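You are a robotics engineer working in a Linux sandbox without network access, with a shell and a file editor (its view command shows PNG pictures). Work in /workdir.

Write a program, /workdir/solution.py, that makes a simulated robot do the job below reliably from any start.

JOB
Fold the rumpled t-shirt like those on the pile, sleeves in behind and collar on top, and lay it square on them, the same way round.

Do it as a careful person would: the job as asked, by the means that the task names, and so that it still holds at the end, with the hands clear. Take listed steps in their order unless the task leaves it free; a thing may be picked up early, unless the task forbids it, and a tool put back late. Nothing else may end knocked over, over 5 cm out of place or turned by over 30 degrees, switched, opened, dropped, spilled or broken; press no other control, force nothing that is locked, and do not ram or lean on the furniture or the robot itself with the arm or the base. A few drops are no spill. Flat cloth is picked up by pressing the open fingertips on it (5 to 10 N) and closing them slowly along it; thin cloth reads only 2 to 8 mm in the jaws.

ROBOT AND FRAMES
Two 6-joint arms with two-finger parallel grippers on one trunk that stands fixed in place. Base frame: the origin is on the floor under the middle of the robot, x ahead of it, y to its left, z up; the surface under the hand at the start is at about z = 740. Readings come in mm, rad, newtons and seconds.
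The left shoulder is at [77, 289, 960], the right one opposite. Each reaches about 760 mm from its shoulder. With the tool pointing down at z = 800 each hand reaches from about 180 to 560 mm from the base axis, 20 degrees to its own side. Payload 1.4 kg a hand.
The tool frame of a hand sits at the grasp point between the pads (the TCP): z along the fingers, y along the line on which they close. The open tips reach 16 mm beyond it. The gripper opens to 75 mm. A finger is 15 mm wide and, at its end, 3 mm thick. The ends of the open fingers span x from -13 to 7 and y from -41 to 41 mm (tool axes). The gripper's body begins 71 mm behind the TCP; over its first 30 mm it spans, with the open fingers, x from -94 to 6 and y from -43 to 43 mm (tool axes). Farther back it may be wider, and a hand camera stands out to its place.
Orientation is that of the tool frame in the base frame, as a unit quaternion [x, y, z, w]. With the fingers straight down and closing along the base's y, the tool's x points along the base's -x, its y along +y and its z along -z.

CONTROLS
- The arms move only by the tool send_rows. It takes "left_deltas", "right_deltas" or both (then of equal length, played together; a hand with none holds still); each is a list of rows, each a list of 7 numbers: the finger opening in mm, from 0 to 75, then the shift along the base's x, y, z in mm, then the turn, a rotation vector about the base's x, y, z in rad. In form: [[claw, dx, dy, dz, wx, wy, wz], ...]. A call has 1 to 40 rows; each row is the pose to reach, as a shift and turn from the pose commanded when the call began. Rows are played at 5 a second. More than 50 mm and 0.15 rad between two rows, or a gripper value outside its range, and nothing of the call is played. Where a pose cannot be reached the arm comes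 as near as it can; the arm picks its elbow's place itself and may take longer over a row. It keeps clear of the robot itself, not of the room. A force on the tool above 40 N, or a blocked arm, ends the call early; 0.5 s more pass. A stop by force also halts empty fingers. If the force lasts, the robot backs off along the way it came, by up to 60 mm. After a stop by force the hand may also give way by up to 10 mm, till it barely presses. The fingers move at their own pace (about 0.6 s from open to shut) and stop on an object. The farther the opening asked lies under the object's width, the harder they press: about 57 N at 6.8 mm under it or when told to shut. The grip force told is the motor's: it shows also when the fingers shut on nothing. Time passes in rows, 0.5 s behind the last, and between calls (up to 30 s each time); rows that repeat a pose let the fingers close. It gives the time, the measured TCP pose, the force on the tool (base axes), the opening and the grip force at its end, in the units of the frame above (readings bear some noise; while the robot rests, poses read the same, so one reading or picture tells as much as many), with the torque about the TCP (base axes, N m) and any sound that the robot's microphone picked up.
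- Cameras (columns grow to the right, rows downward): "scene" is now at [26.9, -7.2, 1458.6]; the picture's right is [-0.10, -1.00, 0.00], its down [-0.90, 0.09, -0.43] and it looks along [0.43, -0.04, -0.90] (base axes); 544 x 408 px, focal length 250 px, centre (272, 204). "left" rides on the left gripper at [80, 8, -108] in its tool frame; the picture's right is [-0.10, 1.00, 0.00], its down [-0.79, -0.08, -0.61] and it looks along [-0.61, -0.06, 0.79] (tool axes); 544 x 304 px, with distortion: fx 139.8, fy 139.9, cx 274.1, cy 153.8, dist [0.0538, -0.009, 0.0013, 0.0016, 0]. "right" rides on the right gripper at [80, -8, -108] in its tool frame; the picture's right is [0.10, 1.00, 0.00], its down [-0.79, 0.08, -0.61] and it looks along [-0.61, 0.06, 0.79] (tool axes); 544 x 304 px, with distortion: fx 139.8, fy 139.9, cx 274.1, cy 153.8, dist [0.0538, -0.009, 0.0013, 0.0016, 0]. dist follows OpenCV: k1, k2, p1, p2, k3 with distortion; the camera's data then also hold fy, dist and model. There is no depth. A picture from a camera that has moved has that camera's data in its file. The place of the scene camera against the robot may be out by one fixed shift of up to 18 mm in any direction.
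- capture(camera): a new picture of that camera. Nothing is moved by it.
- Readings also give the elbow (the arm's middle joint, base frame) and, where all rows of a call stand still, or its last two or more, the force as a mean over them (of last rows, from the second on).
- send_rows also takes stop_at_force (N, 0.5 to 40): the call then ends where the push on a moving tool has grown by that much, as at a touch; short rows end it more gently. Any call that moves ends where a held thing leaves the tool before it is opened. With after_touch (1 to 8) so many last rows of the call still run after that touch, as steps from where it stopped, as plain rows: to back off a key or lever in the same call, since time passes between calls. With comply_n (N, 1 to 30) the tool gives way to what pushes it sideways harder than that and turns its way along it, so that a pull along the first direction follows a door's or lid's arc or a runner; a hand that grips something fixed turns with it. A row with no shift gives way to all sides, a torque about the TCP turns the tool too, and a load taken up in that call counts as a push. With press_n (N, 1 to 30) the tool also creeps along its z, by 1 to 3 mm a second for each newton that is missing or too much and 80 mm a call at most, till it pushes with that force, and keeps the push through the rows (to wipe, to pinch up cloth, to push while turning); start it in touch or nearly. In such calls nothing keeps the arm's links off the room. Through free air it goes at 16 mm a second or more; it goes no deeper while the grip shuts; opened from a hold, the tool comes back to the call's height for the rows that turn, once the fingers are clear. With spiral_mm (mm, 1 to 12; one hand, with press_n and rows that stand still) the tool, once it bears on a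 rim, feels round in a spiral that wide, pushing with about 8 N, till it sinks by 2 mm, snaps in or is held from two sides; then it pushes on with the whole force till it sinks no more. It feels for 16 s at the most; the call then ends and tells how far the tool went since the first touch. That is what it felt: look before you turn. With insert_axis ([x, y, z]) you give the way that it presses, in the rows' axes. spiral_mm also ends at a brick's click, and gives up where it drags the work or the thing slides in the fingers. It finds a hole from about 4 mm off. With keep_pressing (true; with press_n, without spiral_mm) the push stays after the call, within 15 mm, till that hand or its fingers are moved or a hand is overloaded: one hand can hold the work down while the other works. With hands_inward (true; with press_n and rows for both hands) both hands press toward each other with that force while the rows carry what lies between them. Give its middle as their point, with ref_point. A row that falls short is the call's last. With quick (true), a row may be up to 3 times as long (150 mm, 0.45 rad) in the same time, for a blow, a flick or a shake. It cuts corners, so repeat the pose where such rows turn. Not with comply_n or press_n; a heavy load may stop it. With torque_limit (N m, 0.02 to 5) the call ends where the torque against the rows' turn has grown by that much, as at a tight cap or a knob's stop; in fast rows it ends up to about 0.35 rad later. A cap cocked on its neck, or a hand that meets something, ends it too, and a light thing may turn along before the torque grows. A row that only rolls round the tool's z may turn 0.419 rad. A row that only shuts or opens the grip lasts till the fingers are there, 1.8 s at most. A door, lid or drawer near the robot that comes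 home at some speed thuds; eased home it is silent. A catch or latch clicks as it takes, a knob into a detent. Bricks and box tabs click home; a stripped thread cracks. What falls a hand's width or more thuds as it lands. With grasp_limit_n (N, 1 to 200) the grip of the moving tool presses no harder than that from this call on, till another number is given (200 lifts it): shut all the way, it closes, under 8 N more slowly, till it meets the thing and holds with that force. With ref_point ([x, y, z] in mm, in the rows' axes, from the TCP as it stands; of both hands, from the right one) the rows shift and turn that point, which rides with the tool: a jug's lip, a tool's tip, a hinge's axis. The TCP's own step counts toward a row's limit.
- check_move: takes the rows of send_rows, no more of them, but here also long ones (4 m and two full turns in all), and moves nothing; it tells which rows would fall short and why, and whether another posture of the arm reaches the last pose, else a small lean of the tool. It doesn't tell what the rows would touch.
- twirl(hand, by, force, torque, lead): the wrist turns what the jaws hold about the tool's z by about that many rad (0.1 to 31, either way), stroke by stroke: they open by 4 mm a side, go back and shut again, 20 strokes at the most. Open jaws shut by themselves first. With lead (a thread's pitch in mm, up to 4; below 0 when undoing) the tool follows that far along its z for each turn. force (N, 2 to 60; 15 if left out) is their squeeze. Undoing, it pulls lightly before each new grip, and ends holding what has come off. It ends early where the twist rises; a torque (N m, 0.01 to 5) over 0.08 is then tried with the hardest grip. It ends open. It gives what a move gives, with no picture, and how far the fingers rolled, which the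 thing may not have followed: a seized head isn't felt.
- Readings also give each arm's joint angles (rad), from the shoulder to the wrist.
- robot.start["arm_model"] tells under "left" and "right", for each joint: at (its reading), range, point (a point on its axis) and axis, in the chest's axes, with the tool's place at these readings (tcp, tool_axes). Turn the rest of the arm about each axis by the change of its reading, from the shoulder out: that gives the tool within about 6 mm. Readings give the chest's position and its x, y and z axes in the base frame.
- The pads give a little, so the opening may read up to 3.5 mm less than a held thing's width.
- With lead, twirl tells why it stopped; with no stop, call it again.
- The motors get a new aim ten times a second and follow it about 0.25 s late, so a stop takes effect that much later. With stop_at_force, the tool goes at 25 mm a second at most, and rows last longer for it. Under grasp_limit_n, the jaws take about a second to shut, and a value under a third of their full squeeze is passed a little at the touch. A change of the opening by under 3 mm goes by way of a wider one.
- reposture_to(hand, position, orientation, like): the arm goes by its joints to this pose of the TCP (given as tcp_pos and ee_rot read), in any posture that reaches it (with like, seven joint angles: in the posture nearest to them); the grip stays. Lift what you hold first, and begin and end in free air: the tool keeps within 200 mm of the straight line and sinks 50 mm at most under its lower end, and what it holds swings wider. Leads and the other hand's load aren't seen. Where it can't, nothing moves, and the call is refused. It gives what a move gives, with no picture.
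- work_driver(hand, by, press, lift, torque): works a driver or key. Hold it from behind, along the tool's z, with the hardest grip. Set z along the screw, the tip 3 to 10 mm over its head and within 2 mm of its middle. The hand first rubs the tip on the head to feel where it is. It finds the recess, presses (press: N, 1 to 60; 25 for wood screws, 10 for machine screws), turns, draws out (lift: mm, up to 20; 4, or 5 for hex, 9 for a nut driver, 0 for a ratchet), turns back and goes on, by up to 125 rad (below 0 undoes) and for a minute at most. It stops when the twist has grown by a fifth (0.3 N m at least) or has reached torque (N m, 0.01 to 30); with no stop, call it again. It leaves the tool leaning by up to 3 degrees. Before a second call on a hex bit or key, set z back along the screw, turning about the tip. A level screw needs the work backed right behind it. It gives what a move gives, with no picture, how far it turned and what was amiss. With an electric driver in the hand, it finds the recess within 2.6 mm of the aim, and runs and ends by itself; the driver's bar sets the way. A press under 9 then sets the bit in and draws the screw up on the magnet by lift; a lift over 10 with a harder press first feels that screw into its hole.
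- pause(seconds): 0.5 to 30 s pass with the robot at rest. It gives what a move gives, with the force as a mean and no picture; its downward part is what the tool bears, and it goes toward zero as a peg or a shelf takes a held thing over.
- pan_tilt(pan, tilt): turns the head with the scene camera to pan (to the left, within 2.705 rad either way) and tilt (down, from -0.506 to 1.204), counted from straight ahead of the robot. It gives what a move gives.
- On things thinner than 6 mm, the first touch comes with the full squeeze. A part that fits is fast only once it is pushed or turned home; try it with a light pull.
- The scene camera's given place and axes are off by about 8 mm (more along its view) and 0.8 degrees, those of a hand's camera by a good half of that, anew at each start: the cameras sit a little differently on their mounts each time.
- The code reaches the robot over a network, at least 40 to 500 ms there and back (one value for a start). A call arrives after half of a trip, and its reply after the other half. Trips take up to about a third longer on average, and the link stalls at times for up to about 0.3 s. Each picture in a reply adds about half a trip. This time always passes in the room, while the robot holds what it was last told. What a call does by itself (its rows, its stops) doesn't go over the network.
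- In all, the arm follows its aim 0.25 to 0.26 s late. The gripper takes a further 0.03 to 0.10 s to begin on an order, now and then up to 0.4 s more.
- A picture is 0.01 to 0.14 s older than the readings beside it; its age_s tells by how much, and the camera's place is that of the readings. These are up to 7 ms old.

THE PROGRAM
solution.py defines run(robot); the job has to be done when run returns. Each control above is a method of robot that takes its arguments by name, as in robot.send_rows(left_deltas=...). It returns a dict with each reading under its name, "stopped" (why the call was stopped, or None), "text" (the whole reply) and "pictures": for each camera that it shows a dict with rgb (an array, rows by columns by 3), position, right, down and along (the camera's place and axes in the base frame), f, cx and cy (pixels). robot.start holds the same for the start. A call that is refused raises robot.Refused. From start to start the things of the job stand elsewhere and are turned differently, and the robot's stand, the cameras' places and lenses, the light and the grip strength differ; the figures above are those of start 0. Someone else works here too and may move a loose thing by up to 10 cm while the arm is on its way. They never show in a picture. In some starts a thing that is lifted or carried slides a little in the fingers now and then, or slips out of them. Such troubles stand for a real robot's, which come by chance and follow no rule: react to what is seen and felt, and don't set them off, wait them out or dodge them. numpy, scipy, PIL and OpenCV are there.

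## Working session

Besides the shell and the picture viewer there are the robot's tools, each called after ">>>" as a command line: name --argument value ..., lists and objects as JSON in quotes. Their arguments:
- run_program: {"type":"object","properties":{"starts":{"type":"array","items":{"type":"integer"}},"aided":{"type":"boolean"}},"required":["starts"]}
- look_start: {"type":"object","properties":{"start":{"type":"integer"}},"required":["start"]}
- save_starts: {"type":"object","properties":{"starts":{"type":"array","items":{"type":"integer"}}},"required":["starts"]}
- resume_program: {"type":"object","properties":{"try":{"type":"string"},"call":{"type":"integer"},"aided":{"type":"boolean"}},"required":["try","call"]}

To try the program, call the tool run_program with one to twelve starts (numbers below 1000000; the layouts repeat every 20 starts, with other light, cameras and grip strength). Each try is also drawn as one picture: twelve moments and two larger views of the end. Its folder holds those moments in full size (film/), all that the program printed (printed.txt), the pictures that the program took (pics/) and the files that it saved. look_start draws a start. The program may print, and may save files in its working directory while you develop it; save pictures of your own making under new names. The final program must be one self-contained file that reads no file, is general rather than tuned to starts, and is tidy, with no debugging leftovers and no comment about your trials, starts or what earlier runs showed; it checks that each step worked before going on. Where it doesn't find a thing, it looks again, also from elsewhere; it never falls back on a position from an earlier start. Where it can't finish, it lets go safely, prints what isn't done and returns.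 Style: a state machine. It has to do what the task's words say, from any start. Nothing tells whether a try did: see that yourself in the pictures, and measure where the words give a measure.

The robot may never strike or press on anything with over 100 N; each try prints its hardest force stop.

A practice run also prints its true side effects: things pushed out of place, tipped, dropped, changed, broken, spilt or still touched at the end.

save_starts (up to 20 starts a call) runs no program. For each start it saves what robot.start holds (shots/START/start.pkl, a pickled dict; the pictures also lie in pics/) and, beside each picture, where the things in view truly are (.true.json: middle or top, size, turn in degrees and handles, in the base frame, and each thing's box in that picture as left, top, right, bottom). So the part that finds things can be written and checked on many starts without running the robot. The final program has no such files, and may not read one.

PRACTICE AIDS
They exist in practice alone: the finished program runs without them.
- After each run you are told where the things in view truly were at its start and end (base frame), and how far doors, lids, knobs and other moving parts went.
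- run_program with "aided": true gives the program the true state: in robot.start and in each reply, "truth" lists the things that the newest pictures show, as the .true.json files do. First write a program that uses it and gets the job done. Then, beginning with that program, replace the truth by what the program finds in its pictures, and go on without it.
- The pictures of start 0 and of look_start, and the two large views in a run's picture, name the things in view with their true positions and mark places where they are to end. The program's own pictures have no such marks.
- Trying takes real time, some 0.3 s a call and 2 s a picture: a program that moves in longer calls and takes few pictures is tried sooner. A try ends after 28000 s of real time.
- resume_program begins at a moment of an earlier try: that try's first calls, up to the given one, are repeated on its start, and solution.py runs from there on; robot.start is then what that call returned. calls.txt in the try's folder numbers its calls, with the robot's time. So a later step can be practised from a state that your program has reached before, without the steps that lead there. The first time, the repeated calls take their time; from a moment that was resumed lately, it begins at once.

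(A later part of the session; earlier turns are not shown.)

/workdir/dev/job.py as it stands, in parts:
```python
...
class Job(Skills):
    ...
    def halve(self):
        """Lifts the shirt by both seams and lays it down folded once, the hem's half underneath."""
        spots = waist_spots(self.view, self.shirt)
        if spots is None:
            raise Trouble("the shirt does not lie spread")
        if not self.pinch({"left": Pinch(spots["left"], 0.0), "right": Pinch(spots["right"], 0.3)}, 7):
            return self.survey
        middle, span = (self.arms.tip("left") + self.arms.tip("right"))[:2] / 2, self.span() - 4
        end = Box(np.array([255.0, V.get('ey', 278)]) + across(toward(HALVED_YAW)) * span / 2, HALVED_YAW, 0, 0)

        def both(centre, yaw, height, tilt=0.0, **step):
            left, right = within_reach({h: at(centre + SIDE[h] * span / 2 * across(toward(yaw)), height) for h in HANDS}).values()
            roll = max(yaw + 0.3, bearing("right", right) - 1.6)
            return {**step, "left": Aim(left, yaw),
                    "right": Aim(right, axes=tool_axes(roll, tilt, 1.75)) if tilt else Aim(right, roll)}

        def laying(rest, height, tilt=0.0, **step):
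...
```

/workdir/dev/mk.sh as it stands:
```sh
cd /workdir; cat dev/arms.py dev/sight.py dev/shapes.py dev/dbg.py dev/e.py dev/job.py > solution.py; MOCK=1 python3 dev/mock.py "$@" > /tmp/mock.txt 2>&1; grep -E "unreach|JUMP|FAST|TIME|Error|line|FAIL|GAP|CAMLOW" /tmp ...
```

```bash
cd /workdir && cat dev/mock.py && cat dev/dbg.py && cat dev/arms.py
```

```text
# replays the scene pictures of an earlier run by state, to check reach, jumps and gaps
import os,pickle,json,sys,importlib.util,glob,numpy as np
sys.path.insert(0,'/workdir/dev')
from vis import load
from scipy.spatial.transform import Rotation as R
class Robot:
    class Refused(Exception): pass
    def __init__(s,k):
        s.start=pickle.load(open(f'/workdir/shots/{k}/start.pkl','rb'));s.t=0;s.now=dict(s.start);s.S=sorted(glob.glob(f'/workdir/runs/017_start{k}/pics/*scene.png'));s.n={}
    def send_rows(s,**k):
        for h in('left','right'):
            if h+'_deltas' in k:
                a=np.array([[0]*7]+k[h+'_deltas']);d=np.linalg.norm(np.diff(a[:,1:4],axis=0),axis=1).max();n=len(a)-1
                if d>50: print('TOO FAST',d)
                s.now[h+'_tcp_pos']=list(s.now[h+'_tcp_pos']+a[-1,1:4]);s.now[h+'_ee_rot']=list((R.from_rotvec(a[-1,4:])*R.from_quat(s.now[h+'_ee_rot'])).as_quat());s.now[h+'_opening']=max(3,a[-1,0])
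        s.t+=n*0.2+0.5
        return {**s.now,'time_s':round(s.t,1)}
    def capture(s,camera):
        if camera!='scene': return s.now
        f=sys._getframe()
        while f.f_back.f_code.co_name!='run': f=f.f_back
        st=f.f_code.co_name;i=s.n[st]=s.n.get(st,-1)+1
        L=dict(survey=[1],spread=[1,4],halve=[4,6],fetch_pile=[8],take_up=[8],lay_on_pile=[-2],inspect=[-2],return_pile=[-1,1]).get(st,[-2])
        return {**s.now,'pictures':{'scene':load(s.S[L[min(i,len(L)-1)]])}}
    def __getattr__(s,n): return lambda **k:s.now
for k in sys.argv[1:]:
    sp=importlib.util.spec_from_file_location('s','/workdir/solution.py');m=importlib.util.module_from_spec(sp);sys.modules['s']=m;sp.loader.exec_module(m)
    look=m.Skills.look
    def look2(s):
        p=s.pile;look(s)
        if sys._getframe(1).f_code.co_name=='fetch_pile':
            s.pile=p
    m.Skills.look=look2;lay=m.Job.lay_on_pile
    def lay_on_pile(s):
        if os.environ.get('P'): x,y,a=eval(os.environ['P']);s.pile=m.Box(np.array([x,y],float),a,372,286)
        return lay(s)
    m.Job.lay_on_pile=lay_on_pile
    r=Robot(int(k));m.run(r);print('TIME',r.t)
import time
T0 = time.time()
np.set_printoptions(precision=1, suppress=True, linewidth=200)
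SIG = np.array([[317.2, 103.4, 963.5, 307.9, -128.8, 987.9], [304.5, 138.2, 997.9, 311.2, -127.4, 963.7], [319.5, 98.1, 963.7, 300.6, -145.6, 1005.0], [307.1, 130.4, 963.4, 317.5, -104.7, 963.4], [257.9, 93.8, 1014.8, 300.7, -145.7, 985.7], [320.5, 101.1, 963.2, 343.8, -194.7, 963.2], [262.8, 78.8, 1001.2, 350.6, -182.3, 963.4], [255.1, 97.1, 1017.7, 314.6, -115.6, 963.0], [302.7, 144.1, 963.1, 257.3, -94.1, 1018.6], [306.3, 133.7, 963.1, 266.2, -59.6, 963.3], [283.3, 177.3, 998.0, 272.1, -25.4, 963.6], [256.2, 94.2, 1009.5, 339.1, -203.3, 963.1], [353.1, 179.0, 963.4, 319.6, -100.5, 963.4], [310.6, 122.2, 998.7, 249.1, -111.6, 1025.0], [324.3, 87.0, 963.3, 302.3, -141.6, 963.5], [272.0, 40.4, 963.1, 293.7, -265.2, 1009.1], [317.0, 107.1, 985.0, 292.1, -161.6, 985.8], [316.4, 114.2, 962.8, 314.2, -116.4, 963.3], [321.1, 95.9, 963.2, 300.9, -145.5, 1003.3], [315.4, 110.0, 963.4, 312.1, -120.2, 963.4]])
def layout(robot): return int(np.argmin(np.linalg.norm(SIG - (robot.start['left_tcp_pos'] + robot.start['right_tcp_pos']), axis=1)))
import builtins, os
def print(*a):
    if os.environ.get('MOCK'): builtins.print(*a)
    else:
        with open('log.txt', 'a') as f: builtins.print(*a, file=f)


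def balls(hand, tip, axes):
    q=joint_angles(hand,tip,axes);out=np.array([*toward(-SIDE[hand]*q[0]),0]);up=np.array([0,0,1.])
    sh=np.array([*arm_foot(hand),SHOULDER_Z])+20*out;el=sh+UPPER_ARM*(math.sin(q[1])*out+math.cos(q[1])*up)
    pitch=q[3]+q[1]+q[2]-math.pi/2;w=tip-182.3*axes[:,2]-41*axes[:,0];pj=w-74*(math.cos(pitch)*out-math.sin(pitch)*up)
    T=lambda *v:tip+axes@(np.array(v,float)-TIP)
    return np.array([sh,(sh+el)/2,el,(el+pj)/2,(el+3*pj)/4,pj,w,T(-44,0,-125),T(-44,0,-85),T(90,0,-112),T(-15,0,-35)])
RAD=np.array([65,55,70,55,55,60,65,55,62,38,40.])
class Bot(Arms):
    def show(s, tag='', hands=HANDS):
        for h in hands:
            print(tag, h[0], np.int_(s.tip(h)), 'err', np.int_(s.felt_tip(h) - s.tip(h)), 'F', np.int_(s.reading[h + '_ft_force']), 'open', s.reading[h + '_opening'], s.reading[h + '_gripper_force'])
    def send(s, rows, **kw):
        for h in rows[0]:
            last = joint_angles(h, s.tip(h), s.turn[h])
            for r in rows:
                q = joint_angles(h, *r[h][:2]); m = slack(h, *r[h][:2])
                if m < 0: print('  unreachable', h, r[h][0], round(m, 2), np.degrees(q))
                elif np.abs(q - last).max() > 0.36: print('  JUMP', h, r[h][0], np.degrees(q - last))
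                last = q
        if len(rows[0]) == 2:
            G = np.array([np.linalg.norm(balls('left', *r['left'][:2])[:, None] - balls('right', *r['right'][:2]), axis=2) - RAD[:, None] - RAD for r in rows])
            i = np.unravel_index(G.argmin(), G.shape)
            if G.min() < 25: print('  GAP', int(G.min()), np.array(i), rows[i[0]]['left'][0], rows[i[0]]['right'][0])
        for h in rows[0]:
            low = min(balls(h, *r[h][:2])[9, 2] for r in rows) - 30
            if low < 785: print('  CAMLOW', h, int(low), rows[-1][h][0])
        ok = super().send(rows, **kw)
        extra = [l for l in s.reading['text'].split('\n') if not l.startswith(('time_s', 'left_', 'right_', 'chest', 'head', 'left joints', 'right joints', 'stops so far'))]
        if extra: print('  NOTE', extra)
        if not ok: s.show('stop')
        return ok
    def told(s, cam, r):
        for t in r.get('truth', []):
            if 'neck' in t and cam == 'scene': print('  truth', np.int_(t['own_corners']).tolist(), 'neck', np.int_(t['neck']).tolist(), 'top', t['top_z'])
        P = sorted([t for t in r.get('truth', []) if 'neck' not in t], key=lambda t: -t['centre'][2])
        if P: print('  PILE', [(np.int_(t['centre']).tolist(), t['yaw'] + 90) for t in P])
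V = {}
import math
from dataclasses import dataclass, replace
from itertools import product

import cv2
import numpy as np
from scipy.ndimage import gaussian_filter1d, map_coordinates, maximum_filter1d
from scipy.optimize import least_squares
from scipy.spatial.transform import Rotation

HANDS = ("left", "right")
SIDE = {"left": 1.0, "right": -1.0}
TABLE_Z = 740.0

# ---------------------------------------------------------------- arms

SHOULDER_Z = 960.0
UPPER_ARM, FOREARM, FOREARM_BEND = 264.0, 252.24, 0.2402
ARM_LENGTH = 775.0
TIP = np.array([-3.0, 0.0, 16.0])  # middle of the fingertips in the tool frame
JOINT_RANGE = np.array([[-2.58, 3.02], [-1.535, 2.059], [0.40, 3.054],
                        [-1.535, 1.535], [0.035, 3.106], [-2.059, 2.059]])


def unit(v):
    v = np.asarray(v, float)
    return v / max(np.linalg.norm(v), 1e-9)


def heading(v):
    return math.atan2(v[1], v[0])


def toward(angle):
    return np.array([math.cos(angle), math.sin(angle)])


def wrap(angle):
    return (angle + math.pi) % (2 * math.pi) - math.pi


def at(xy, height):
    """The point at this height over the table."""
    return np.array([xy[0], xy[1], TABLE_Z + height])


def spin(vector):
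    return cv2.Rodrigues(np.asarray(vector, float))[0]


def spin_of(matrix):
    return Rotation.from_matrix(matrix).as_rotvec()


def arm_foot(hand):
    return np.array([60.0, 300.0 * SIDE[hand]])


def bearing(hand, point):
    return heading(np.asarray(point[:2]) - arm_foot(hand))


def tool_axes(yaw, tilt=0.0, lean=0.0):
    """Fingers down and turned by yaw, their tips then raised by tilt toward the heading lean."""
    c, s = math.cos(yaw), math.sin(yaw)
    upright = np.array([[-c, -s, 0], [-s, c, 0], [0, 0, -1.0]])
    return spin([tilt * math.sin(lean), -tilt * math.cos(lean), 0]) @ upright


def yaw_of(axes):
    tilt, lean = math.acos(np.clip(-axes[2, 2], -1, 1)), heading(axes[:, 2])
    return heading(-spin([-tilt * math.sin(lean), tilt * math.cos(lean), 0]) @ axes[:, 0])


def joint_angles(hand, tip, axes):
    """Inverse kinematics; out of reach, the elbow's angle runs on under its range."""
    x, z = axes[:, 0], axes[:, 2]
    wrist = tip - 182.3 * z - 41.0 * x - [*arm_foot(hand), SHOULDER_Z]
    swing = heading(wrist)
    out = np.array([math.cos(swing), math.sin(swing), 0])
    pitch = math.atan2(-z[2], z @ out)
    r = wrist @ out - 20 - 74 * math.cos(pitch)
    h = wrist[2] + 74 * math.sin(pitch)
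    beyond = max(0.0, math.hypot(r, h) - (UPPER_ARM + FOREARM - 0.01))
    d = max(math.hypot(r, h) - beyond, 20.0)
    shoulder = math.pi / 2 - math.atan2(h, r) - math.acos((UPPER_ARM**2 + d * d - FOREARM**2) / (2 * UPPER_ARM * d))
    elbow = FOREARM_BEND + math.acos((d * d - UPPER_ARM**2 - FOREARM**2) / (2 * UPPER_ARM * FOREARM))
    unrolled = -math.sin(pitch) * out - [0, 0, math.cos(pitch)]
    roll = math.atan2(-unrolled @ axes[:, 1], unrolled @ x)
    aside = math.asin(np.clip(z[1] * out[0] - z[0] * out[1], -1, 1))
    return np.array([-SIDE[hand] * swing, shoulder, elbow - beyond / 100, pitch - shoulder - elbow + math.pi / 2,
                     math.pi / 2 + SIDE[hand] * aside, -SIDE[hand] * roll])


def slack(hand, tip, axes):
    """How far the arm is from the ends of its joints, the roll aside; under 0 it cannot take the pose."""
    q = joint_angles(hand, tip, axes)
    room = np.minimum(q - JOINT_RANGE[:, 0], JOINT_RANGE[:, 1] - q)
    return min(room[0], room[1], room[2] / 3, room[3], room[4])


def least_tilt(hand, tip, axes_for, tilts, wanted=0.15):
    """The first of the tilts that leaves the wanted slack, else the one that leaves most."""
    rooms = []
    for i, tilt in enumerate(tilts):
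        rooms.append(slack(hand, tip, axes_for(tilt)))
        if rooms[-1] >= wanted:
            return tilt if i == 0 else float(np.interp(wanted, rooms[-2:], tilts[i - 1:i + 1]))
    return tilts[int(np.argmax(rooms))]


def within_roll(hand, tip, yaw):
    """The nearest yaw that the wrist can roll to."""
    return bearing(hand, tip) + float(np.clip(wrap(yaw - bearing(hand, tip)), -1.85, 1.85))


def easy_axes(hand, tip, yaw, least=0.0):
    """The tool as upright as the arm comfortably allows, leaning in the plane of the arm."""
    yaw = within_roll(hand, tip, yaw)
    radius = np.linalg.norm(tip[:2] - arm_foot(hand))
    lean = bearing(hand, tip)
    for _ in range(3):
        lean = bearing(hand, tip) + math.asin(41.0 * math.sin(yaw - lean) / max(radius, 60.0))
    least = max(least, np.interp(tip[2], [950, 1100, 1300, 1410, 1540], [0, 0.6, 1.5, 2.0, 2.3]))
    tilts = -np.arange(0, 0.5, 0.08) if radius < 300 and tip[2] < 900 else np.arange(least, least + 1.6, 0.08)
    return tool_axes(yaw, least_tilt(hand, tip, lambda t: tool_axes(yaw, t, lean), tilts), lean)


def leaning_axes(hand, tip, yaw, lean, least=0.0):
    """The tool leaning as nearly toward the heading lean as the arm allows."""
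    for share in np.linspace(1, 0.2, 5):
        way = bearing(hand, tip) + share * wrap(lean - bearing(hand, tip))
        axes = tool_axes(yaw, least_tilt(hand, tip, lambda t: tool_axes(yaw, t, way), np.arange(least, 1.7, 0.08)), way)
        if slack(hand, tip, axes) > 0.1 and abs(joint_angles(hand, tip, axes)[5]) < 1.9:
            return axes
    return easy_axes(hand, tip, yaw)


def level_axes(hand, tip, yaw, least=0.0):
    """The tool as upright as the arm allows with both fingertips at one height."""
    yaw = within_roll(hand, tip, yaw)
    way = 1.0 if math.cos(yaw - bearing(hand, tip)) >= 0 else -1.0
    tilt = least_tilt(hand, tip, lambda t: tool_axes(yaw, t, yaw), way * np.arange(least, 0.81, 0.08))
    return tool_axes(yaw, tilt, yaw)


def within_reach(tips):
    """Both hands' raised fingertips, drawn toward the robot together as far as the arms' length asks."""
    beyond = max(np.linalg.norm(tips[h] - [*arm_foot(h), SHOULDER_Z]) for h in HANDS) - ARM_LENGTH
    return within_reach({h: tips[h] - [beyond + 1, 0, 0] for h in HANDS}) if beyond > 0 and tips["left"][0] > 250 else tips


@dataclass
class Aim:
    """Where a hand is to go; what is None stays as it is."""
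    tip: object = None
    yaw: float = None
    grip: float = None
    axes: object = None


class Arms:
    """Moves both hands by their fingertips and keeps track of what was commanded."""

    def __init__(self, robot, reading):
        self.robot, self.reading = robot, reading
        self.tcp, self.turn, self.grip = {}, {}, {}
        for hand in HANDS:
            self.adopt(hand)
            self.grip[hand] = 0.0 if self.opening(hand) < 12 else min(75.0, self.opening(hand))

    def felt(self, hand):
        return np.array(self.reading[hand + "_tcp_pos"]), Rotation.from_quat(self.reading[hand + "_ee_rot"]).as_matrix()

    def adopt(self, hand):
        self.tcp[hand], self.turn[hand] = self.felt(hand)

    def tip(self, hand):
        return self.tcp[hand] + self.turn[hand] @ TIP

    def felt_tip(self, hand):
        tcp, axes = self.felt(hand)
        return tcp + axes @ TIP

    def opening(self, hand):
        return self.reading[hand + "_opening"]

    @staticmethod
    def leg(hand, start, aim):
        """The way from a (tip, axes, grip) to an aim, as a function of the share gone."""
        tip0, axes0, grip0 = start
        grip1 = grip0 if aim.grip is None else aim.grip
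        if aim.tip is None and aim.yaw is None and aim.axes is None:
            return lambda t: (tip0, axes0, grip0 + t * (grip1 - grip0))
        tip1 = tip0 if aim.tip is None else np.asarray(aim.tip, float)
        yaw0 = yaw_of(axes0)
        yaw1 = yaw_of(aim.axes) if aim.axes is not None else yaw0 if aim.yaw is None else aim.yaw
        yaw0, yaw1 = (bearing(hand, p) + wrap(y - bearing(hand, p)) for p, y in ((tip0, yaw0), (tip1, yaw1)))
        off0 = spin_of(axes0 @ easy_axes(hand, tip0, yaw0).T)
        off1 = np.zeros(3) if aim.axes is None else spin_of(aim.axes @ easy_axes(hand, tip1, yaw1).T)

        def pose(t):
            tip = tip0 + t * (tip1 - tip0)
            easy, off = easy_axes(hand, tip, yaw0 + t * (yaw1 - yaw0)), off0 + t * (off1 - off0)
            share = least_tilt(hand, tip, lambda k: spin(k * off) @ easy, np.linspace(1, 0, 6), wanted=0.03)
            return tip, spin(share * off) @ easy, grip0 + t * (grip1 - grip0)

        return pose

    def plan(self, steps, speed):
        """Rows that lead through the steps, evenly paced and within the limits of a row."""
        hands = [h for h in HANDS if any(h in step for step in steps)]
        rows = [{h: (self.tip(h), self.turn[h], self.grip[h]) for h in hands}]
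        shares = np.linspace(0, 1, 13)
        for step in steps:
            legs = {h: self.leg(h, rows[-1][h], step.get(h, Aim())) for h in hands}
            cost = np.full(len(shares) - 1, step.get("rows", 1) / (len(shares) - 1))
            for hand, leg in legs.items():
                poses = [leg(t) for t in shares]
                joints = np.array([joint_angles(hand, *pose[:2]) for pose in poses])
                for i, (a, b) in enumerate(zip(poses, poses[1:])):
                    cost[i] = max(cost[i], np.linalg.norm(b[0] - a[0]) / (0.2 * step.get("speed", speed)),
                                  np.linalg.norm(spin_of(b[1] @ a[1].T)) / 0.135,
                                  np.abs(joints[i + 1] - joints[i]).max() / 0.3)
            total = np.concatenate([[0], np.cumsum(cost)])
            for t in np.interp(np.linspace(0, total[-1], math.ceil(total[-1] - 1e-6) + 1)[1:], total, shares):
                rows += self.split(rows[-1], {h: leg(t) for h, leg in legs.items()})
        return rows[1:]

    @staticmethod
    def split(a, b):
        """Row b, led up to by more rows if it lies too far from row a."""
        turns = {h: spin_of(b[h][1] @ a[h][1].T) for h in a}
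        n = max(math.ceil(max(np.linalg.norm(turns[h]) / 0.148, np.linalg.norm(b[h][0] - a[h][0]) / 47, 1)) for h in a)
        return [{h: (a[h][0] + k / n * (b[h][0] - a[h][0]), spin(k / n * turns[h]) @ a[h][1], b[h][2]) for h in a}
                for k in range(1, n + 1)]

    def send(self, rows, **options):
        deltas = {h + "_deltas": [[float(v) for v in (grip, *(tip - axes @ TIP - self.tcp[h]),
                                                      *spin_of(axes @ self.turn[h].T))]
                                  for tip, axes, grip in (row[h] for row in rows)] for h in rows[0]}
        self.reading = self.robot.send_rows(**deltas, **options)
        for hand, (tip, axes, grip) in rows[-1].items():
            self.tcp[hand], self.turn[hand] = tip - axes @ TIP, axes
            fell_short = hand + " hand out of reach" in self.reading["text"]
            if self.reading["stopped"] or np.linalg.norm(self.felt_tip(hand) - tip) > (12 if fell_short else 45):
                self.adopt(hand)
            if not self.reading["stopped"]:
                self.grip[hand] = grip
        return not self.reading["stopped"] and all(np.linalg.norm(self.tip(h) - rows[-1][h][0]) < 30 for h in rows[-1])

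    def move(self, *steps, speed=220.0, **options):
        """Goes through the steps, each a dict of an Aim per hand and maybe its own "speed" or least "rows"."""
        rows = self.plan(steps, speed)
        return all(self.send(rows[k:k + 40], **options) for k in range(0, len(rows), 40))
```

```bash
cd /workdir && cat dev/sight.py && cat dev/shapes.py
```

```text
# ---------------------------------------------------------------- sight

CELL = 2.0  # mm per cell of a plan view
PLAN_LOW, PLAN_HIGH = np.array([100.0, -900.0]), np.array([1000.0, 900.0])
PLAN = np.stack(np.meshgrid(*(np.arange(a, b, CELL) for a, b in zip(PLAN_LOW, PLAN_HIGH)), indexing="ij"), -1)

# The open fingers as the left hand's camera sees them against the tool's y-z plane
FINGER_OUTLINES = np.array([[[-64, -40], [-54, -18], [-48, 0], [-45.5, 24], [-42.5, 24], [-35, 0], [-27, -40]],
                            [[30, -40], [34, 0], [40, 25], [44.5, 25], [48, 0], [52, -20], [62, -40]]])


def across(v):
    """The vector turned a quarter to the left."""
    v = np.asarray(v, float)
    return np.stack([-v[..., 1], v[..., 0]], -1)


def disc(radius):
    return cv2.getStructuringElement(cv2.MORPH_ELLIPSE, (2 * round(radius) + 1,) * 2)


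def sample(plan, points):
    cells = (np.asarray(points, float) - PLAN_LOW) / CELL
    return map_coordinates(plan, cells.reshape(-1, 2).T, float, order=1, mode="nearest").reshape(cells.shape[:-1])


def depth_in(mask):
    """For each cell how far it lies inside the mask, in mm; outside it is negative."""
    inside, outside = (cv2.distanceTransform(np.uint8(m), cv2.DIST_L2, cv2.DIST_MASK_PRECISE) for m in (mask, ~mask))
    return cv2.GaussianBlur(CELL * np.where(mask, inside - 0.5, 0.5 - outside), (0, 0), 1.0)


def filled(polygon):
    cells = np.int32(np.round(16 * (np.asarray(polygon) - PLAN_LOW)[:, ::-1] / CELL))
    return cv2.fillPoly(np.zeros(PLAN.shape[:2], np.uint8), [cells], 1, shift=4) > 0


def outlines(mask, least_area):
    """The outlines in a plan view, anticlockwise from above, the largest first."""
    found = cv2.findContours(np.uint8(mask), cv2.RETR_EXTERNAL, cv2.CHAIN_APPROX_NONE)[0]
    found = sorted((c for c in found if cv2.contourArea(c) * CELL**2 > least_area), key=cv2.contourArea, reverse=True)
    return [PLAN_LOW + CELL * c[:, 0, ::-1] for c in found]


class Picture:
    """A camera's picture, with what is cloth and what is bare table in it."""

    def __init__(self, data):
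        self.rgb = np.asarray(data["rgb"])
        self.place = np.array(data["position"], float)
        self.axes = np.array([data["right"], data["down"], data["along"]], float).T
        self.lens = np.array([[data["f"], 0, data["cx"] - 0.5], [0, data.get("fy", data["f"]), data["cy"] - 0.5], [0, 0, 1]])
        self.distortion = np.array(data.get("dist", np.zeros(5)), float)
        colour = cv2.GaussianBlur(np.float32(self.rgb), (0, 0), 0.7) + 8
        tint = np.log(colour[..., 2] / colour[..., 0])
        bluish = (tint > 0.15) & (colour[..., 2] > 60)
        self.tint = tint - (np.median(tint[bluish]) if bluish.sum() > 200 else 0.4)  # 0 on cloth, -0.9 on wood
        self.light = colour.mean(axis=2)
        sure = cv2.morphologyEx(np.uint8(self.tint > -0.25), cv2.MORPH_OPEN, np.ones((2, 2)))
        self.cloth = np.where(cv2.dilate(sure, disc(3)), self.tint + 0.5, -0.4).astype(np.float32)

    def rays(self, pixels):
        flat = cv2.undistortPoints(np.float64(pixels).reshape(-1, 1, 2), self.lens, self.distortion)[:, 0]
        return np.column_stack([flat, np.ones(len(flat))]) @ self.axes.T

    def pixels(self, points):
        seen = np.float64((points - self.place) @ self.axes).reshape(-1, 3)
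        found = cv2.projectPoints(seen, np.zeros(3), np.zeros(3), self.lens, self.distortion)[0]
        return found.reshape(*np.shape(points)[:-1], 2)

    def plan(self, image, height, beyond=0):
        """An image of the scene camera as seen from straight above, true for things at this height."""
        seen = (np.dstack([PLAN, np.full(PLAN.shape[:2], TABLE_Z + height)]) - self.place) @ self.axes @ self.lens.T
        pixels = np.float32(seen[..., :2] / np.maximum(seen[..., 2:], 1.0))
        return cv2.remap(image, pixels, None, cv2.INTER_LINEAR, borderValue=beyond)

    def cloth_at(self, height):
        return self.plan(self.cloth, height, -1) > 0

    def cloth_edges(self):
        """The pixels where cloth ends on bare table, and for each a pixel just outside."""
        found = cv2.findContours(np.uint8(self.cloth > 0), cv2.RETR_EXTERNAL, cv2.CHAIN_APPROX_NONE)[0]
        edges, outside = [np.zeros((0, 2))], [np.zeros((0, 2))]
        for line in (np.float64(c[:, 0]) for c in found if len(c) > 60):
            along = np.roll(line, -3, 0) - np.roll(line, 3, 0)
            out = across(along) / np.maximum(np.linalg.norm(along, axis=1, keepdims=True), 1)
            tint, light = (map_coordinates(m, (line + 5 * out).T[::-1], order=1) for m in (self.tint, self.light))
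            bare = (tint < -0.68) & (light > 65)
            edges.append((line + 0.5 * out)[bare])
            outside.append((line + 2 * out)[bare])
        return np.vstack(edges), np.vstack(outside)


def hit(origin, rays, height):
    """Where rays come down to a height over the table."""
    return origin[:2] + rays[:, :2] * ((origin[2] - TABLE_Z - height) / np.maximum(-rays[:, 2:], 1e-3))


def mount_error(picture, hand, tcp, axes):
    """How far a hand's camera sits from its given place, in tool axes, told from the outline of the open fingers."""
    edge, outward = [], []
    for corners in FINGER_OUTLINES:
        for a, b in zip(corners, corners[1:]):
            edge += [a + t * (b - a) for t in np.linspace(0.1, 0.9, 4)]
            outward += [unit(across(b - a))] * 4
    edge, outward = (np.insert(np.array(p) * [SIDE[hand], 1], 0, 0, axis=1) @ axes.T for p in (edge, outward))
    bright = np.log(cv2.GaussianBlur(np.float32(picture.rgb), (0, 0), 0.7).max(axis=2) + 8)

    def contrast(shifts):
        points = tcp + edge - (shifts @ axes.T)[:, None]
        outer, inner = (map_coordinates(bright, picture.pixels(points + way * outward).T[::-1], order=1) for way in (1, -1))
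        return np.tanh(3 * (outer - inner)).mean(axis=0)

    best = np.zeros(3)
    for steps in (np.arange(-12, 13, 2.0), np.arange(-2, 2.1, 0.5)):
        shifts = best + np.array(list(product(steps, repeat=3)))
        best = shifts[np.argmax(contrast(shifts))]
    return best if contrast(best[None])[0] > 0.3 else np.zeros(3)


def hand_offset(picture, tip, depth, guess, heights=(4.0, 4.0)):
    """Matches the cloth's edges in a hand's picture with a plan view; heights are of the near and the far edges.

    Gives how far the fingertips lie, in that view, from where they are read, the inverse covariance of that,
    and the share of the edges that match.
    """
    nothing = guess, np.zeros((2, 2)), 0.0
    edges, outside = (p[::3] for p in picture.cloth_edges())
    if len(edges) < 12:
        return nothing
    rays = picture.rays(edges)
    out = hit(picture.place, picture.rays(outside), 0) - hit(picture.place, rays, 0)
    slope = np.sum(out * rays[:, :2], axis=1) / np.maximum(np.linalg.norm(out, axis=1), 1e-6) / -rays[:, 2]
    height = np.where(slope < 0, *heights)[:, None]
    points = hit(picture.place, rays, height)
    away = np.linalg.norm(points - tip[:2], axis=1)
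    near = (away < 230) & (sample(depth, points + guess) > -55)
    if near.sum() < 12:
        return nothing
    rays, height, doubt = rays[near], height[near], (2.5 + away / 50 + np.maximum(10 * slope, -3 * slope))[near]

    def misses(p):
        turn = spin(p[3:])
        return sample(depth, hit(tip + p[:3] + turn @ (picture.place - tip), rays @ turn.T, height)) / doubt

    def costs(p):
        miss = misses(p)
        return np.concatenate([0.6 * miss / (1 + (miss / 2) ** 2) ** 0.25, (p - first) / [14, 14, 3, 0.04, 0.04, 0.04]])

    first = np.concatenate([guess, np.zeros(4)])
    fit = least_squares(costs, first, x_scale=[5, 5, 5, 0.03, 0.03, 0.03], max_nfev=25)
    sureness = np.linalg.inv(np.linalg.inv(fit.jac.T @ fit.jac)[:2, :2]) - np.eye(2) / 14.5**2
    return fit.x[:2], sureness, float(np.mean(np.abs(misses(fit.x)) < 1.5))


class Offsets:
    """Learns, from the hand cameras, how far a hand lies in the scene camera's plan view from where it is read."""

    SPREAD = np.array([20, 20] + [0.015] * 4 + [4, 4, 5, 5] * 2)  # the camera's shift and skew, each arm's own errors

    def __init__(self):
        self.sightings, self.errors = [], np.zeros(len(self.SPREAD))

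    def effects(self, hand, point):
        out = toward(bearing(hand, point))
        arm = np.column_stack([np.eye(2), out, across(out)])
        skew = np.kron(np.eye(2), np.asarray(point[:2]) - [450, 0])
        return np.hstack([np.eye(2), skew, *(arm * (h == hand) for h in HANDS)]) * self.SPREAD

    def add(self, hand, point, offset, sureness):
        weight = np.linalg.inv(np.linalg.inv(sureness) + 5.0**2 * np.eye(2))
        self.sightings.append((self.effects(hand, point), offset, weight))
        for _ in range(20):
            normal, pull = np.eye(len(self.errors)), np.zeros(len(self.errors))
            for effects, seen, weight in self.sightings:
                miss = seen - effects @ self.errors
                trusted = weight / (1 + miss @ weight @ miss / 4)
                normal += effects.T @ trusted @ effects
                pull += effects.T @ trusted @ seen
            self.errors = np.linalg.solve(normal, pull)

    def get(self, hand, point):
        return self.effects(hand, point) @ self.errors


# ---------------------------------------------------------------- shapes

SHIRT_WIDTH, SHIRT_LENGTH = 478.0, 678.0
PILE_WIDTH, PILE_LENGTH, PILE_HEIGHT = 286.0, 372.0, 39.0
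PACKET_HEIGHT = PILE_HEIGHT + 26
PRINT_BACK = 48.0  # how far the print of a folded shirt lies behind its middle


@dataclass
class Box:
    """A rectangle on the table; its length lies along the heading yaw."""
    centre: np.ndarray
    yaw: float
    length: float
    width: float

    def point(self, ahead, left):
        return self.centre + ahead * toward(self.yaw) + left * across(toward(self.yaw))

    def local(self, points):
        return (points - self.centre) @ np.array([toward(self.yaw), across(toward(self.yaw))]).T

    def corners(self, margin=0.0):
        return np.array([self.point(a * (self.length / 2 + margin), b * (self.width / 2 + margin))
                         for a, b in ((1, 1), (-1, 1), (-1, -1), (1, -1))])


def fit_box(outline, yaw):
    """The rectangle that runs along most of an outline, its length nearest to the heading yaw."""
    turned = math.radians(cv2.minAreaRect(np.float32(outline))[2])
    yaw += wrap(4 * (turned - yaw)) / 4
    rough = Box(outline.mean(axis=0), yaw, 0, 0)
    low, high = np.percentile(rough.local(outline), [7, 93], axis=0)

    def misses(p):
        return (np.abs(Box(p[:2], *p[2:]).local(outline)) - p[3:] / 2).max(axis=1)

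    p = least_squares(misses, [*rough.point(*(low + high) / 2), yaw, *(high - low)],
                      loss="cauchy", f_scale=6.0, x_scale=[1, 1, 0.005, 1, 1]).x
    return Box(p[:2], *p[2:])


def evenly(outline):
    """The outline with a point for each mm."""
    closed = gaussian_filter1d(outline, 1.0, axis=0, mode="wrap")[[*range(len(outline)), 0]]
    way = np.concatenate([[0], np.cumsum(np.linalg.norm(np.diff(closed, axis=0), axis=1))])
    return np.column_stack([np.interp(np.arange(way[-1]), way, c) for c in closed.T])


def fit_line(points):
    """A point on the line, its direction from the first point to the last, and how far the points stray."""
    middle = points.mean(axis=0)
    direction = np.linalg.svd(points - middle, full_matrices=False)[2][0]
    direction *= np.sign(direction @ (points[-1] - points[0]))
    return middle, direction, float(np.std((points - middle) @ across(direction)))


def crossing(p, d, q, e):
    return p + d * ((q - p) @ across(e)) / (d @ across(e))


@dataclass
class Side:
    """A side of the shirt: its hem corner and the directions up the side seam and into the cloth."""
    corner: np.ndarray
    up: np.ndarray
    inward: np.ndarray
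    stray: float
    beyond: np.ndarray  # the outline from the corner on, up the seam and round the sleeve


def find_sides(outline):
    """The square corners of an outline from which a straight edge as long as a side seam starts, straightest first."""
    line, sides = evenly(outline), []
    before, after = line - np.roll(line, 35, 0), np.roll(line, -35, 0) - line
    bend = np.arctan2(np.sum(across(before) * after, axis=1), np.sum(before * after, axis=1))
    for i in np.flatnonzero((bend > 1.0) & (bend == maximum_filter1d(bend, 71, mode="wrap"))):
        for way in (1, -1):
            path = line[(i + way * np.arange(len(line))) % len(line)]
            hem, foot, seam = fit_line(path[-8:-50:-1]), fit_line(path[8:80]), fit_line(path[10:310])
            if abs(hem[1] @ foot[1]) < 0.45:
                sides.append(Side(crossing(*hem[:2], *foot[:2]), seam[1], way * across(seam[1]), seam[2], path))
    return sorted(sides, key=lambda side: side.stray)


def find_print(picture, height, within):
    """The middle of the orange block printed on the chest, if it shows inside this outline."""
    ink = np.clip(-picture.plan(picture.tint, height), 0, 1) * (depth_in(filled(within)) > 8)
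    blurred = cv2.GaussianBlur(np.float32(ink), (0, 0), 15 / CELL)
    if blurred.max() < 0.27:
        return None
    near = np.linalg.norm(PLAN - PLAN.reshape(-1, 2)[blurred.argmax()], axis=2) < 50
    block = np.clip(ink - 0.8 * blurred.max(), 0, 0.4 * blurred.max()) * near
    return np.average(PLAN.reshape(-1, 2), axis=0, weights=block.ravel())


def footprint(picture, height):
    """The plan view of what stands this high, free of what its height adds in a slanting view."""
    both = picture.cloth_at(height - 5) & picture.cloth_at(5)
    return cv2.morphologyEx(np.uint8(both), cv2.MORPH_OPEN, disc(6)) > 0


def find_pile(picture, shirt=None):
    """The top shirt of the pile, heading toward its collar; the loose shirt's outline helps where the two touch."""
    found = outlines(footprint(picture, PILE_HEIGHT), 50000)
    if shirt is not None:
        found += outlines(footprint(picture, PILE_HEIGHT) & (depth_in(filled(shirt)) < -10), 50000)
    for outline in found:
        box = max((fit_box(outline, yaw) for yaw in (0, math.pi / 2)), key=lambda b: b.length)
        beyond = (np.abs(box.local(outline)) - [box.length / 2, box.width / 2]).max()
        if abs(box.length - 342) > 30 or abs(box.width - 275) > 30 or beyond > 30:
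            continue
        middle = find_print(picture, PILE_HEIGHT, box.corners(-30))
        if middle is not None:
            yaw = wrap(box.yaw + math.pi * (box.local(middle)[0] > 0))
            return Box(middle + PRINT_BACK * toward(yaw), yaw, PILE_LENGTH, PILE_WIDTH)
    return None


def find_shirt(picture, pile):
    """The outline of the cloth that lies beside the pile."""
    corners = pile.corners(20)
    shadows = hit(picture.place, np.array([at(c, PILE_HEIGHT) for c in corners]) - picture.place, 4)
    hidden = filled(cv2.convexHull(np.float32([*corners, *shadows]))[:, 0])
    found = outlines(picture.cloth_at(4) & ~hidden, 15000)
    return found[0] if found else None


def way_out(depth, start, direction):
    """How far it is from a point in a shape to its edge."""
    return float(np.argmax(sample(depth, start + np.arange(600)[:, None] * direction) < 0))


def rear_edge(depth, inside, yaw, half_width):
    """The straight edge behind a point in a shape, as a frame that heads into the shape, and how far it strays."""
    starts = [Box(inside, yaw, 0, 0).point(0, left) for left in np.linspace(-half_width, half_width, 17)]
    middle, along, stray = fit_line(np.array([p - way_out(depth, p, -toward(yaw)) * toward(yaw) for p in starts]))
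    return Box(middle, heading(-across(along)), 0, 0), stray


def hem_spots(shirt):
    """Where to pinch the two corners of the hem: the foot of the straightest seam and the corner a hem's length on."""
    sides = find_sides(shirt)
    for side in sides[:1]:
        hem = side.beyond[::-1]
        for other in sides:
            if abs(np.argmin(np.linalg.norm(hem - other.corner, axis=1)) - SHIRT_WIDTH) < 60:
                spots = [s.beyond[0] + 32 * unit(s.beyond[40] + s.beyond[-40] - 2 * s.beyond[0]) for s in (side, other)]
                return dict(zip(HANDS, sorted(spots, key=lambda p: -p[1])))
    return None


def waist_spots(picture, shirt):
    """Where to pinch the two seams of a shirt spread with its hem toward the robot, to fold it to the pile's length."""
    depth = depth_in(filled(shirt))
    near = shirt[shirt[:, 0] < shirt[:, 0].min() + 250]
    hem, stray = rear_edge(depth, (near.min(axis=0) + near.max(axis=0)) / 2, 0.0, 175)
    hull = cv2.convexHull(np.float32(shirt))[:, 0]
    chest = cv2.intersectConvexConvex(hull - np.float32([15, 0]), np.float32(Box(hem.point(425, 0), hem.yaw, 140, 220).corners()))[1]
    middle = None if chest is None else find_print(picture, 4, chest[:, 0])
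    ahead = 278.0 if middle is None else np.clip(hem.local(middle)[0] - V.get('waist', 145), 255, 300)
    waist, left = hem.point(ahead, 0), across(toward(hem.yaw))
    seams = {hand: way_out(depth, waist, SIDE[hand] * left) for hand in HANDS}
    print('waist', hem.centre, round(hem.yaw, 2), round(stray, 1), seams, int(ahead), None if middle is None else hem.local(middle))  # DEV
    if stray > 15 or abs(hem.yaw) > 0.3 or min(seams.values()) < 160 or not 380 < sum(seams.values()) < 580:
        return None
    return {hand: waist + SIDE[hand] * (min(seams[hand], SHIRT_WIDTH / 2) - V.get('inset', 22)) * left for hand in HANDS}


def find_halved(picture, shirt, yaw):
    """A shirt folded once, print up: a frame in the middle of its fold, as long as the shirt's upper half."""
    depth, middle = depth_in(filled(shirt)), find_print(picture, 8, shirt)
    if middle is None:
        return None
    fold, stray = rear_edge(depth, middle - 40 * toward(yaw), yaw, 130)
    ahead, left = fold.local(middle)
    fold.centre = fold.point(0, left)
    outline = fold.local(shirt)
    tips = [outline[np.abs(outline[:, 1] - side * 75) < 30, 0].max(initial=0) for side in (1, -1)]
    fold.length = float(np.mean(tips))
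    print('halved', fold.centre, round(fold.yaw, 2), 'stray', round(stray, 1), 'print', int(ahead), 'tips', np.array(tips), 'seams', [way_out(depth, fold.point(50, 0), s * across(toward(fold.yaw))) for s in (1, -1)], 'sh', way_out(depth, fold.point(30, -139), toward(fold.yaw)) + 30)  # DEV
    fold.width = ahead
    return fold if stray < 10 and abs(wrap(fold.yaw - yaw)) < 0.3 else None


@dataclass
class Packet:
    """How the folded shirt lies on the pile, in the pile's frame."""
    far: np.ndarray  # how far its left edge lies beyond the pile's, near the fold and near the shoulder
    beyond: np.ndarray  # how far anything lies beyond the pile's collar end, left side, fold and right side
    creases: float
    shift: np.ndarray  # of its print from that of the shirt below, None if it does not show


def stack_outline(picture, near):
    found = outlines(footprint(picture, PACKET_HEIGHT), 30000)
    return min(found, key=lambda outline: np.linalg.norm(outline.mean(axis=0) - near), default=None)


def find_packet(picture, pile):
    outline = stack_outline(picture, pile.centre)
    if outline is None:
        return None
    middle = find_print(picture, PACKET_HEIGHT, Box(pile.point(-PRINT_BACK, 0), pile.yaw, 220, 220).corners())
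    edge, half = pile.local(outline), np.array([pile.length, pile.width]) / 2
    far = [np.mean([edge[np.abs(edge[:, 0] - ahead - step) < 5, 1].max(initial=0) for step in (-25, 0, 25)])
           for ahead in (-110, 80)]
    shade = cv2.GaussianBlur(picture.plan(np.log(picture.light), PACKET_HEIGHT), (0, 0), 3 / CELL)
    slope = np.hypot(*np.gradient(shade)) / CELL
    plain = filled(Box(pile.point(-25, 15), pile.yaw, 270, 200).corners())
    plain &= ~filled(Box(pile.point(12 - PRINT_BACK, 0) if middle is None else middle + 12 * toward(pile.yaw), pile.yaw, 135, 150).corners())
    plain &= depth_in(picture.plan(picture.tint, PACKET_HEIGHT) > -0.3) > 14
    creases = float(np.sqrt(np.mean(slope[plain] ** 2)) * 1000) if plain.any() else math.inf
    return Packet(far - half[1], np.ravel([edge.max(axis=0) - half, -edge.min(axis=0) - half]), creases,
                  None if middle is None else pile.local(middle) + [PRINT_BACK, 0])


def find_stack(picture, expected):
    """The pile with the folded shirt on it, as a frame at the middle of that shirt's print."""
    outline = stack_outline(picture, expected.centre)
    if outline is None:
        return None
    box = fit_box(outline, expected.yaw)
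    middle = find_print(picture, PACKET_HEIGHT, box.corners(-25))
    return replace(box, centre=box.point(-35, 0) if middle is None else middle)


# ---------------------------------------------------------------- sliding the pile

PILE_GYRATION = 18800.0  # mm²: a push that passes the middle at a distance d bends its way by d / this per mm


@dataclass
class Stroke:
    """A push on the pile's left (1) or right (-1) side, so far ahead of its middle and so far off square."""
    side: int
    ahead: float
    slant: float
    way: float

    def pile_after(self, pile, share=1.0):
        push = self.slant - self.side * math.pi / 2
        turn = across([self.ahead, self.side * pile.width / 2]) @ toward(push) * self.way * share / PILE_GYRATION
        chord = self.way * share * np.sinc(turn / 2 / math.pi)
        return replace(pile, centre=pile.centre + chord * toward(pile.yaw + push + turn / 2), yaw=pile.yaw + turn)

    def finger(self, pile, share, gap):
        """Where the finger is, gap off the pile's side, and the heading that this side faces."""
        pile = self.pile_after(pile, share)
        return pile.point(self.ahead, self.side * (pile.width / 2 + gap)), pile.yaw + self.side * math.pi / 2

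    def lack_of_room(self, pile):
        """By how much the finger would come too near to the robot, and too far from it."""
        path = np.array([self.finger(pile, share, gap)[0] for share, gap in ((0, 40), (0.35, 0), (0.7, 0), (1, 10))])
        away = np.linalg.norm(path - arm_foot("right"), axis=1)
        return np.maximum([255 - path[:, 0].min(), 235 - away.min(), (away.max() - (550 if self.side > 0 else 600)) / 2], 0)


def plan_stroke(pile, goal):
    """The first of the one or two strokes that bring the pile nearest to the goal."""
    def misses(p, sides):
        moved, lacks = pile, []
        for stroke in (Stroke(side, *p[3 * i:3 * i + 3]) for i, side in enumerate(sides)):
            lacks += [*stroke.lack_of_room(moved), 0.02 * stroke.ahead, 25 * stroke.slant, 0.03 * stroke.way]
            moved = stroke.pile_after(moved)
        return np.array([*(moved.centre - goal.centre), 150 * wrap(moved.yaw - goal.yaw), *lacks])

    plans = []
    for sides in ((1,), (-1,), (1, -1), (-1, 1)):
        limits = [[-160, -0.42, 5] * len(sides), [140, 0.42, 330] * len(sides)]
        if len(sides) == 2 and sides[0] * pile.local(goal.centre)[1] > 0:
            limits[1][2] = 70
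        fit = least_squares(misses, [0, 0, 50] * len(sides), bounds=limits, x_scale=[50, 0.2, 50] * len(sides),
                            args=(sides,), max_nfev=40)
        plans.append((np.linalg.norm(fit.fun) + 14 * len(sides), Stroke(sides[0], *fit.x[:3])))
    return min(plans, key=lambda plan: plan[0])[1]
```

```bash
cd /workdir && sed -i 's/max(3,a\[-1,0\])/max(5,a[-1,0])/' dev/mock.py && sed -i "s/V.get('ey', 278)/V.get('ey', 266)/" dev/job.py && sh dev/mk.sh 16 17 && P=500,-338,-1.0 sh dev/mk.sh 14
```

```text
  CAMLOW left 754 [673.4  84.4 749. ]
  CAMLOW left 767 [673.4  84.4 775. ]
  GAP 12 [3 1 9] [647.2 333.6 827. ] [255. 266. 827.]
  CAMLOW left 779 [333.3 219.6 749. ]
TIME 99.79999999999998
  CAMLOW left 741 [697.   63.9 749. ]
  CAMLOW left 754 [697.   63.9 775. ]
  GAP 12 [3 1 9] [654.1 334.8 827. ] [255. 266. 827.]
  CAMLOW left 779 [326.1 237.5 749. ]
TIME 99.79999999999997
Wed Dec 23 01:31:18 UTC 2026
  CAMLOW left 776 [636.4  85.4 749. ]
  GAP 12 [3 1 9] [645.2 333.3 827. ] [255. 266. 827.]
  CAMLOW left 779 [326.4 269.9 749. ]
TIME 100.39999999999998
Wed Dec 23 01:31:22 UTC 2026
```

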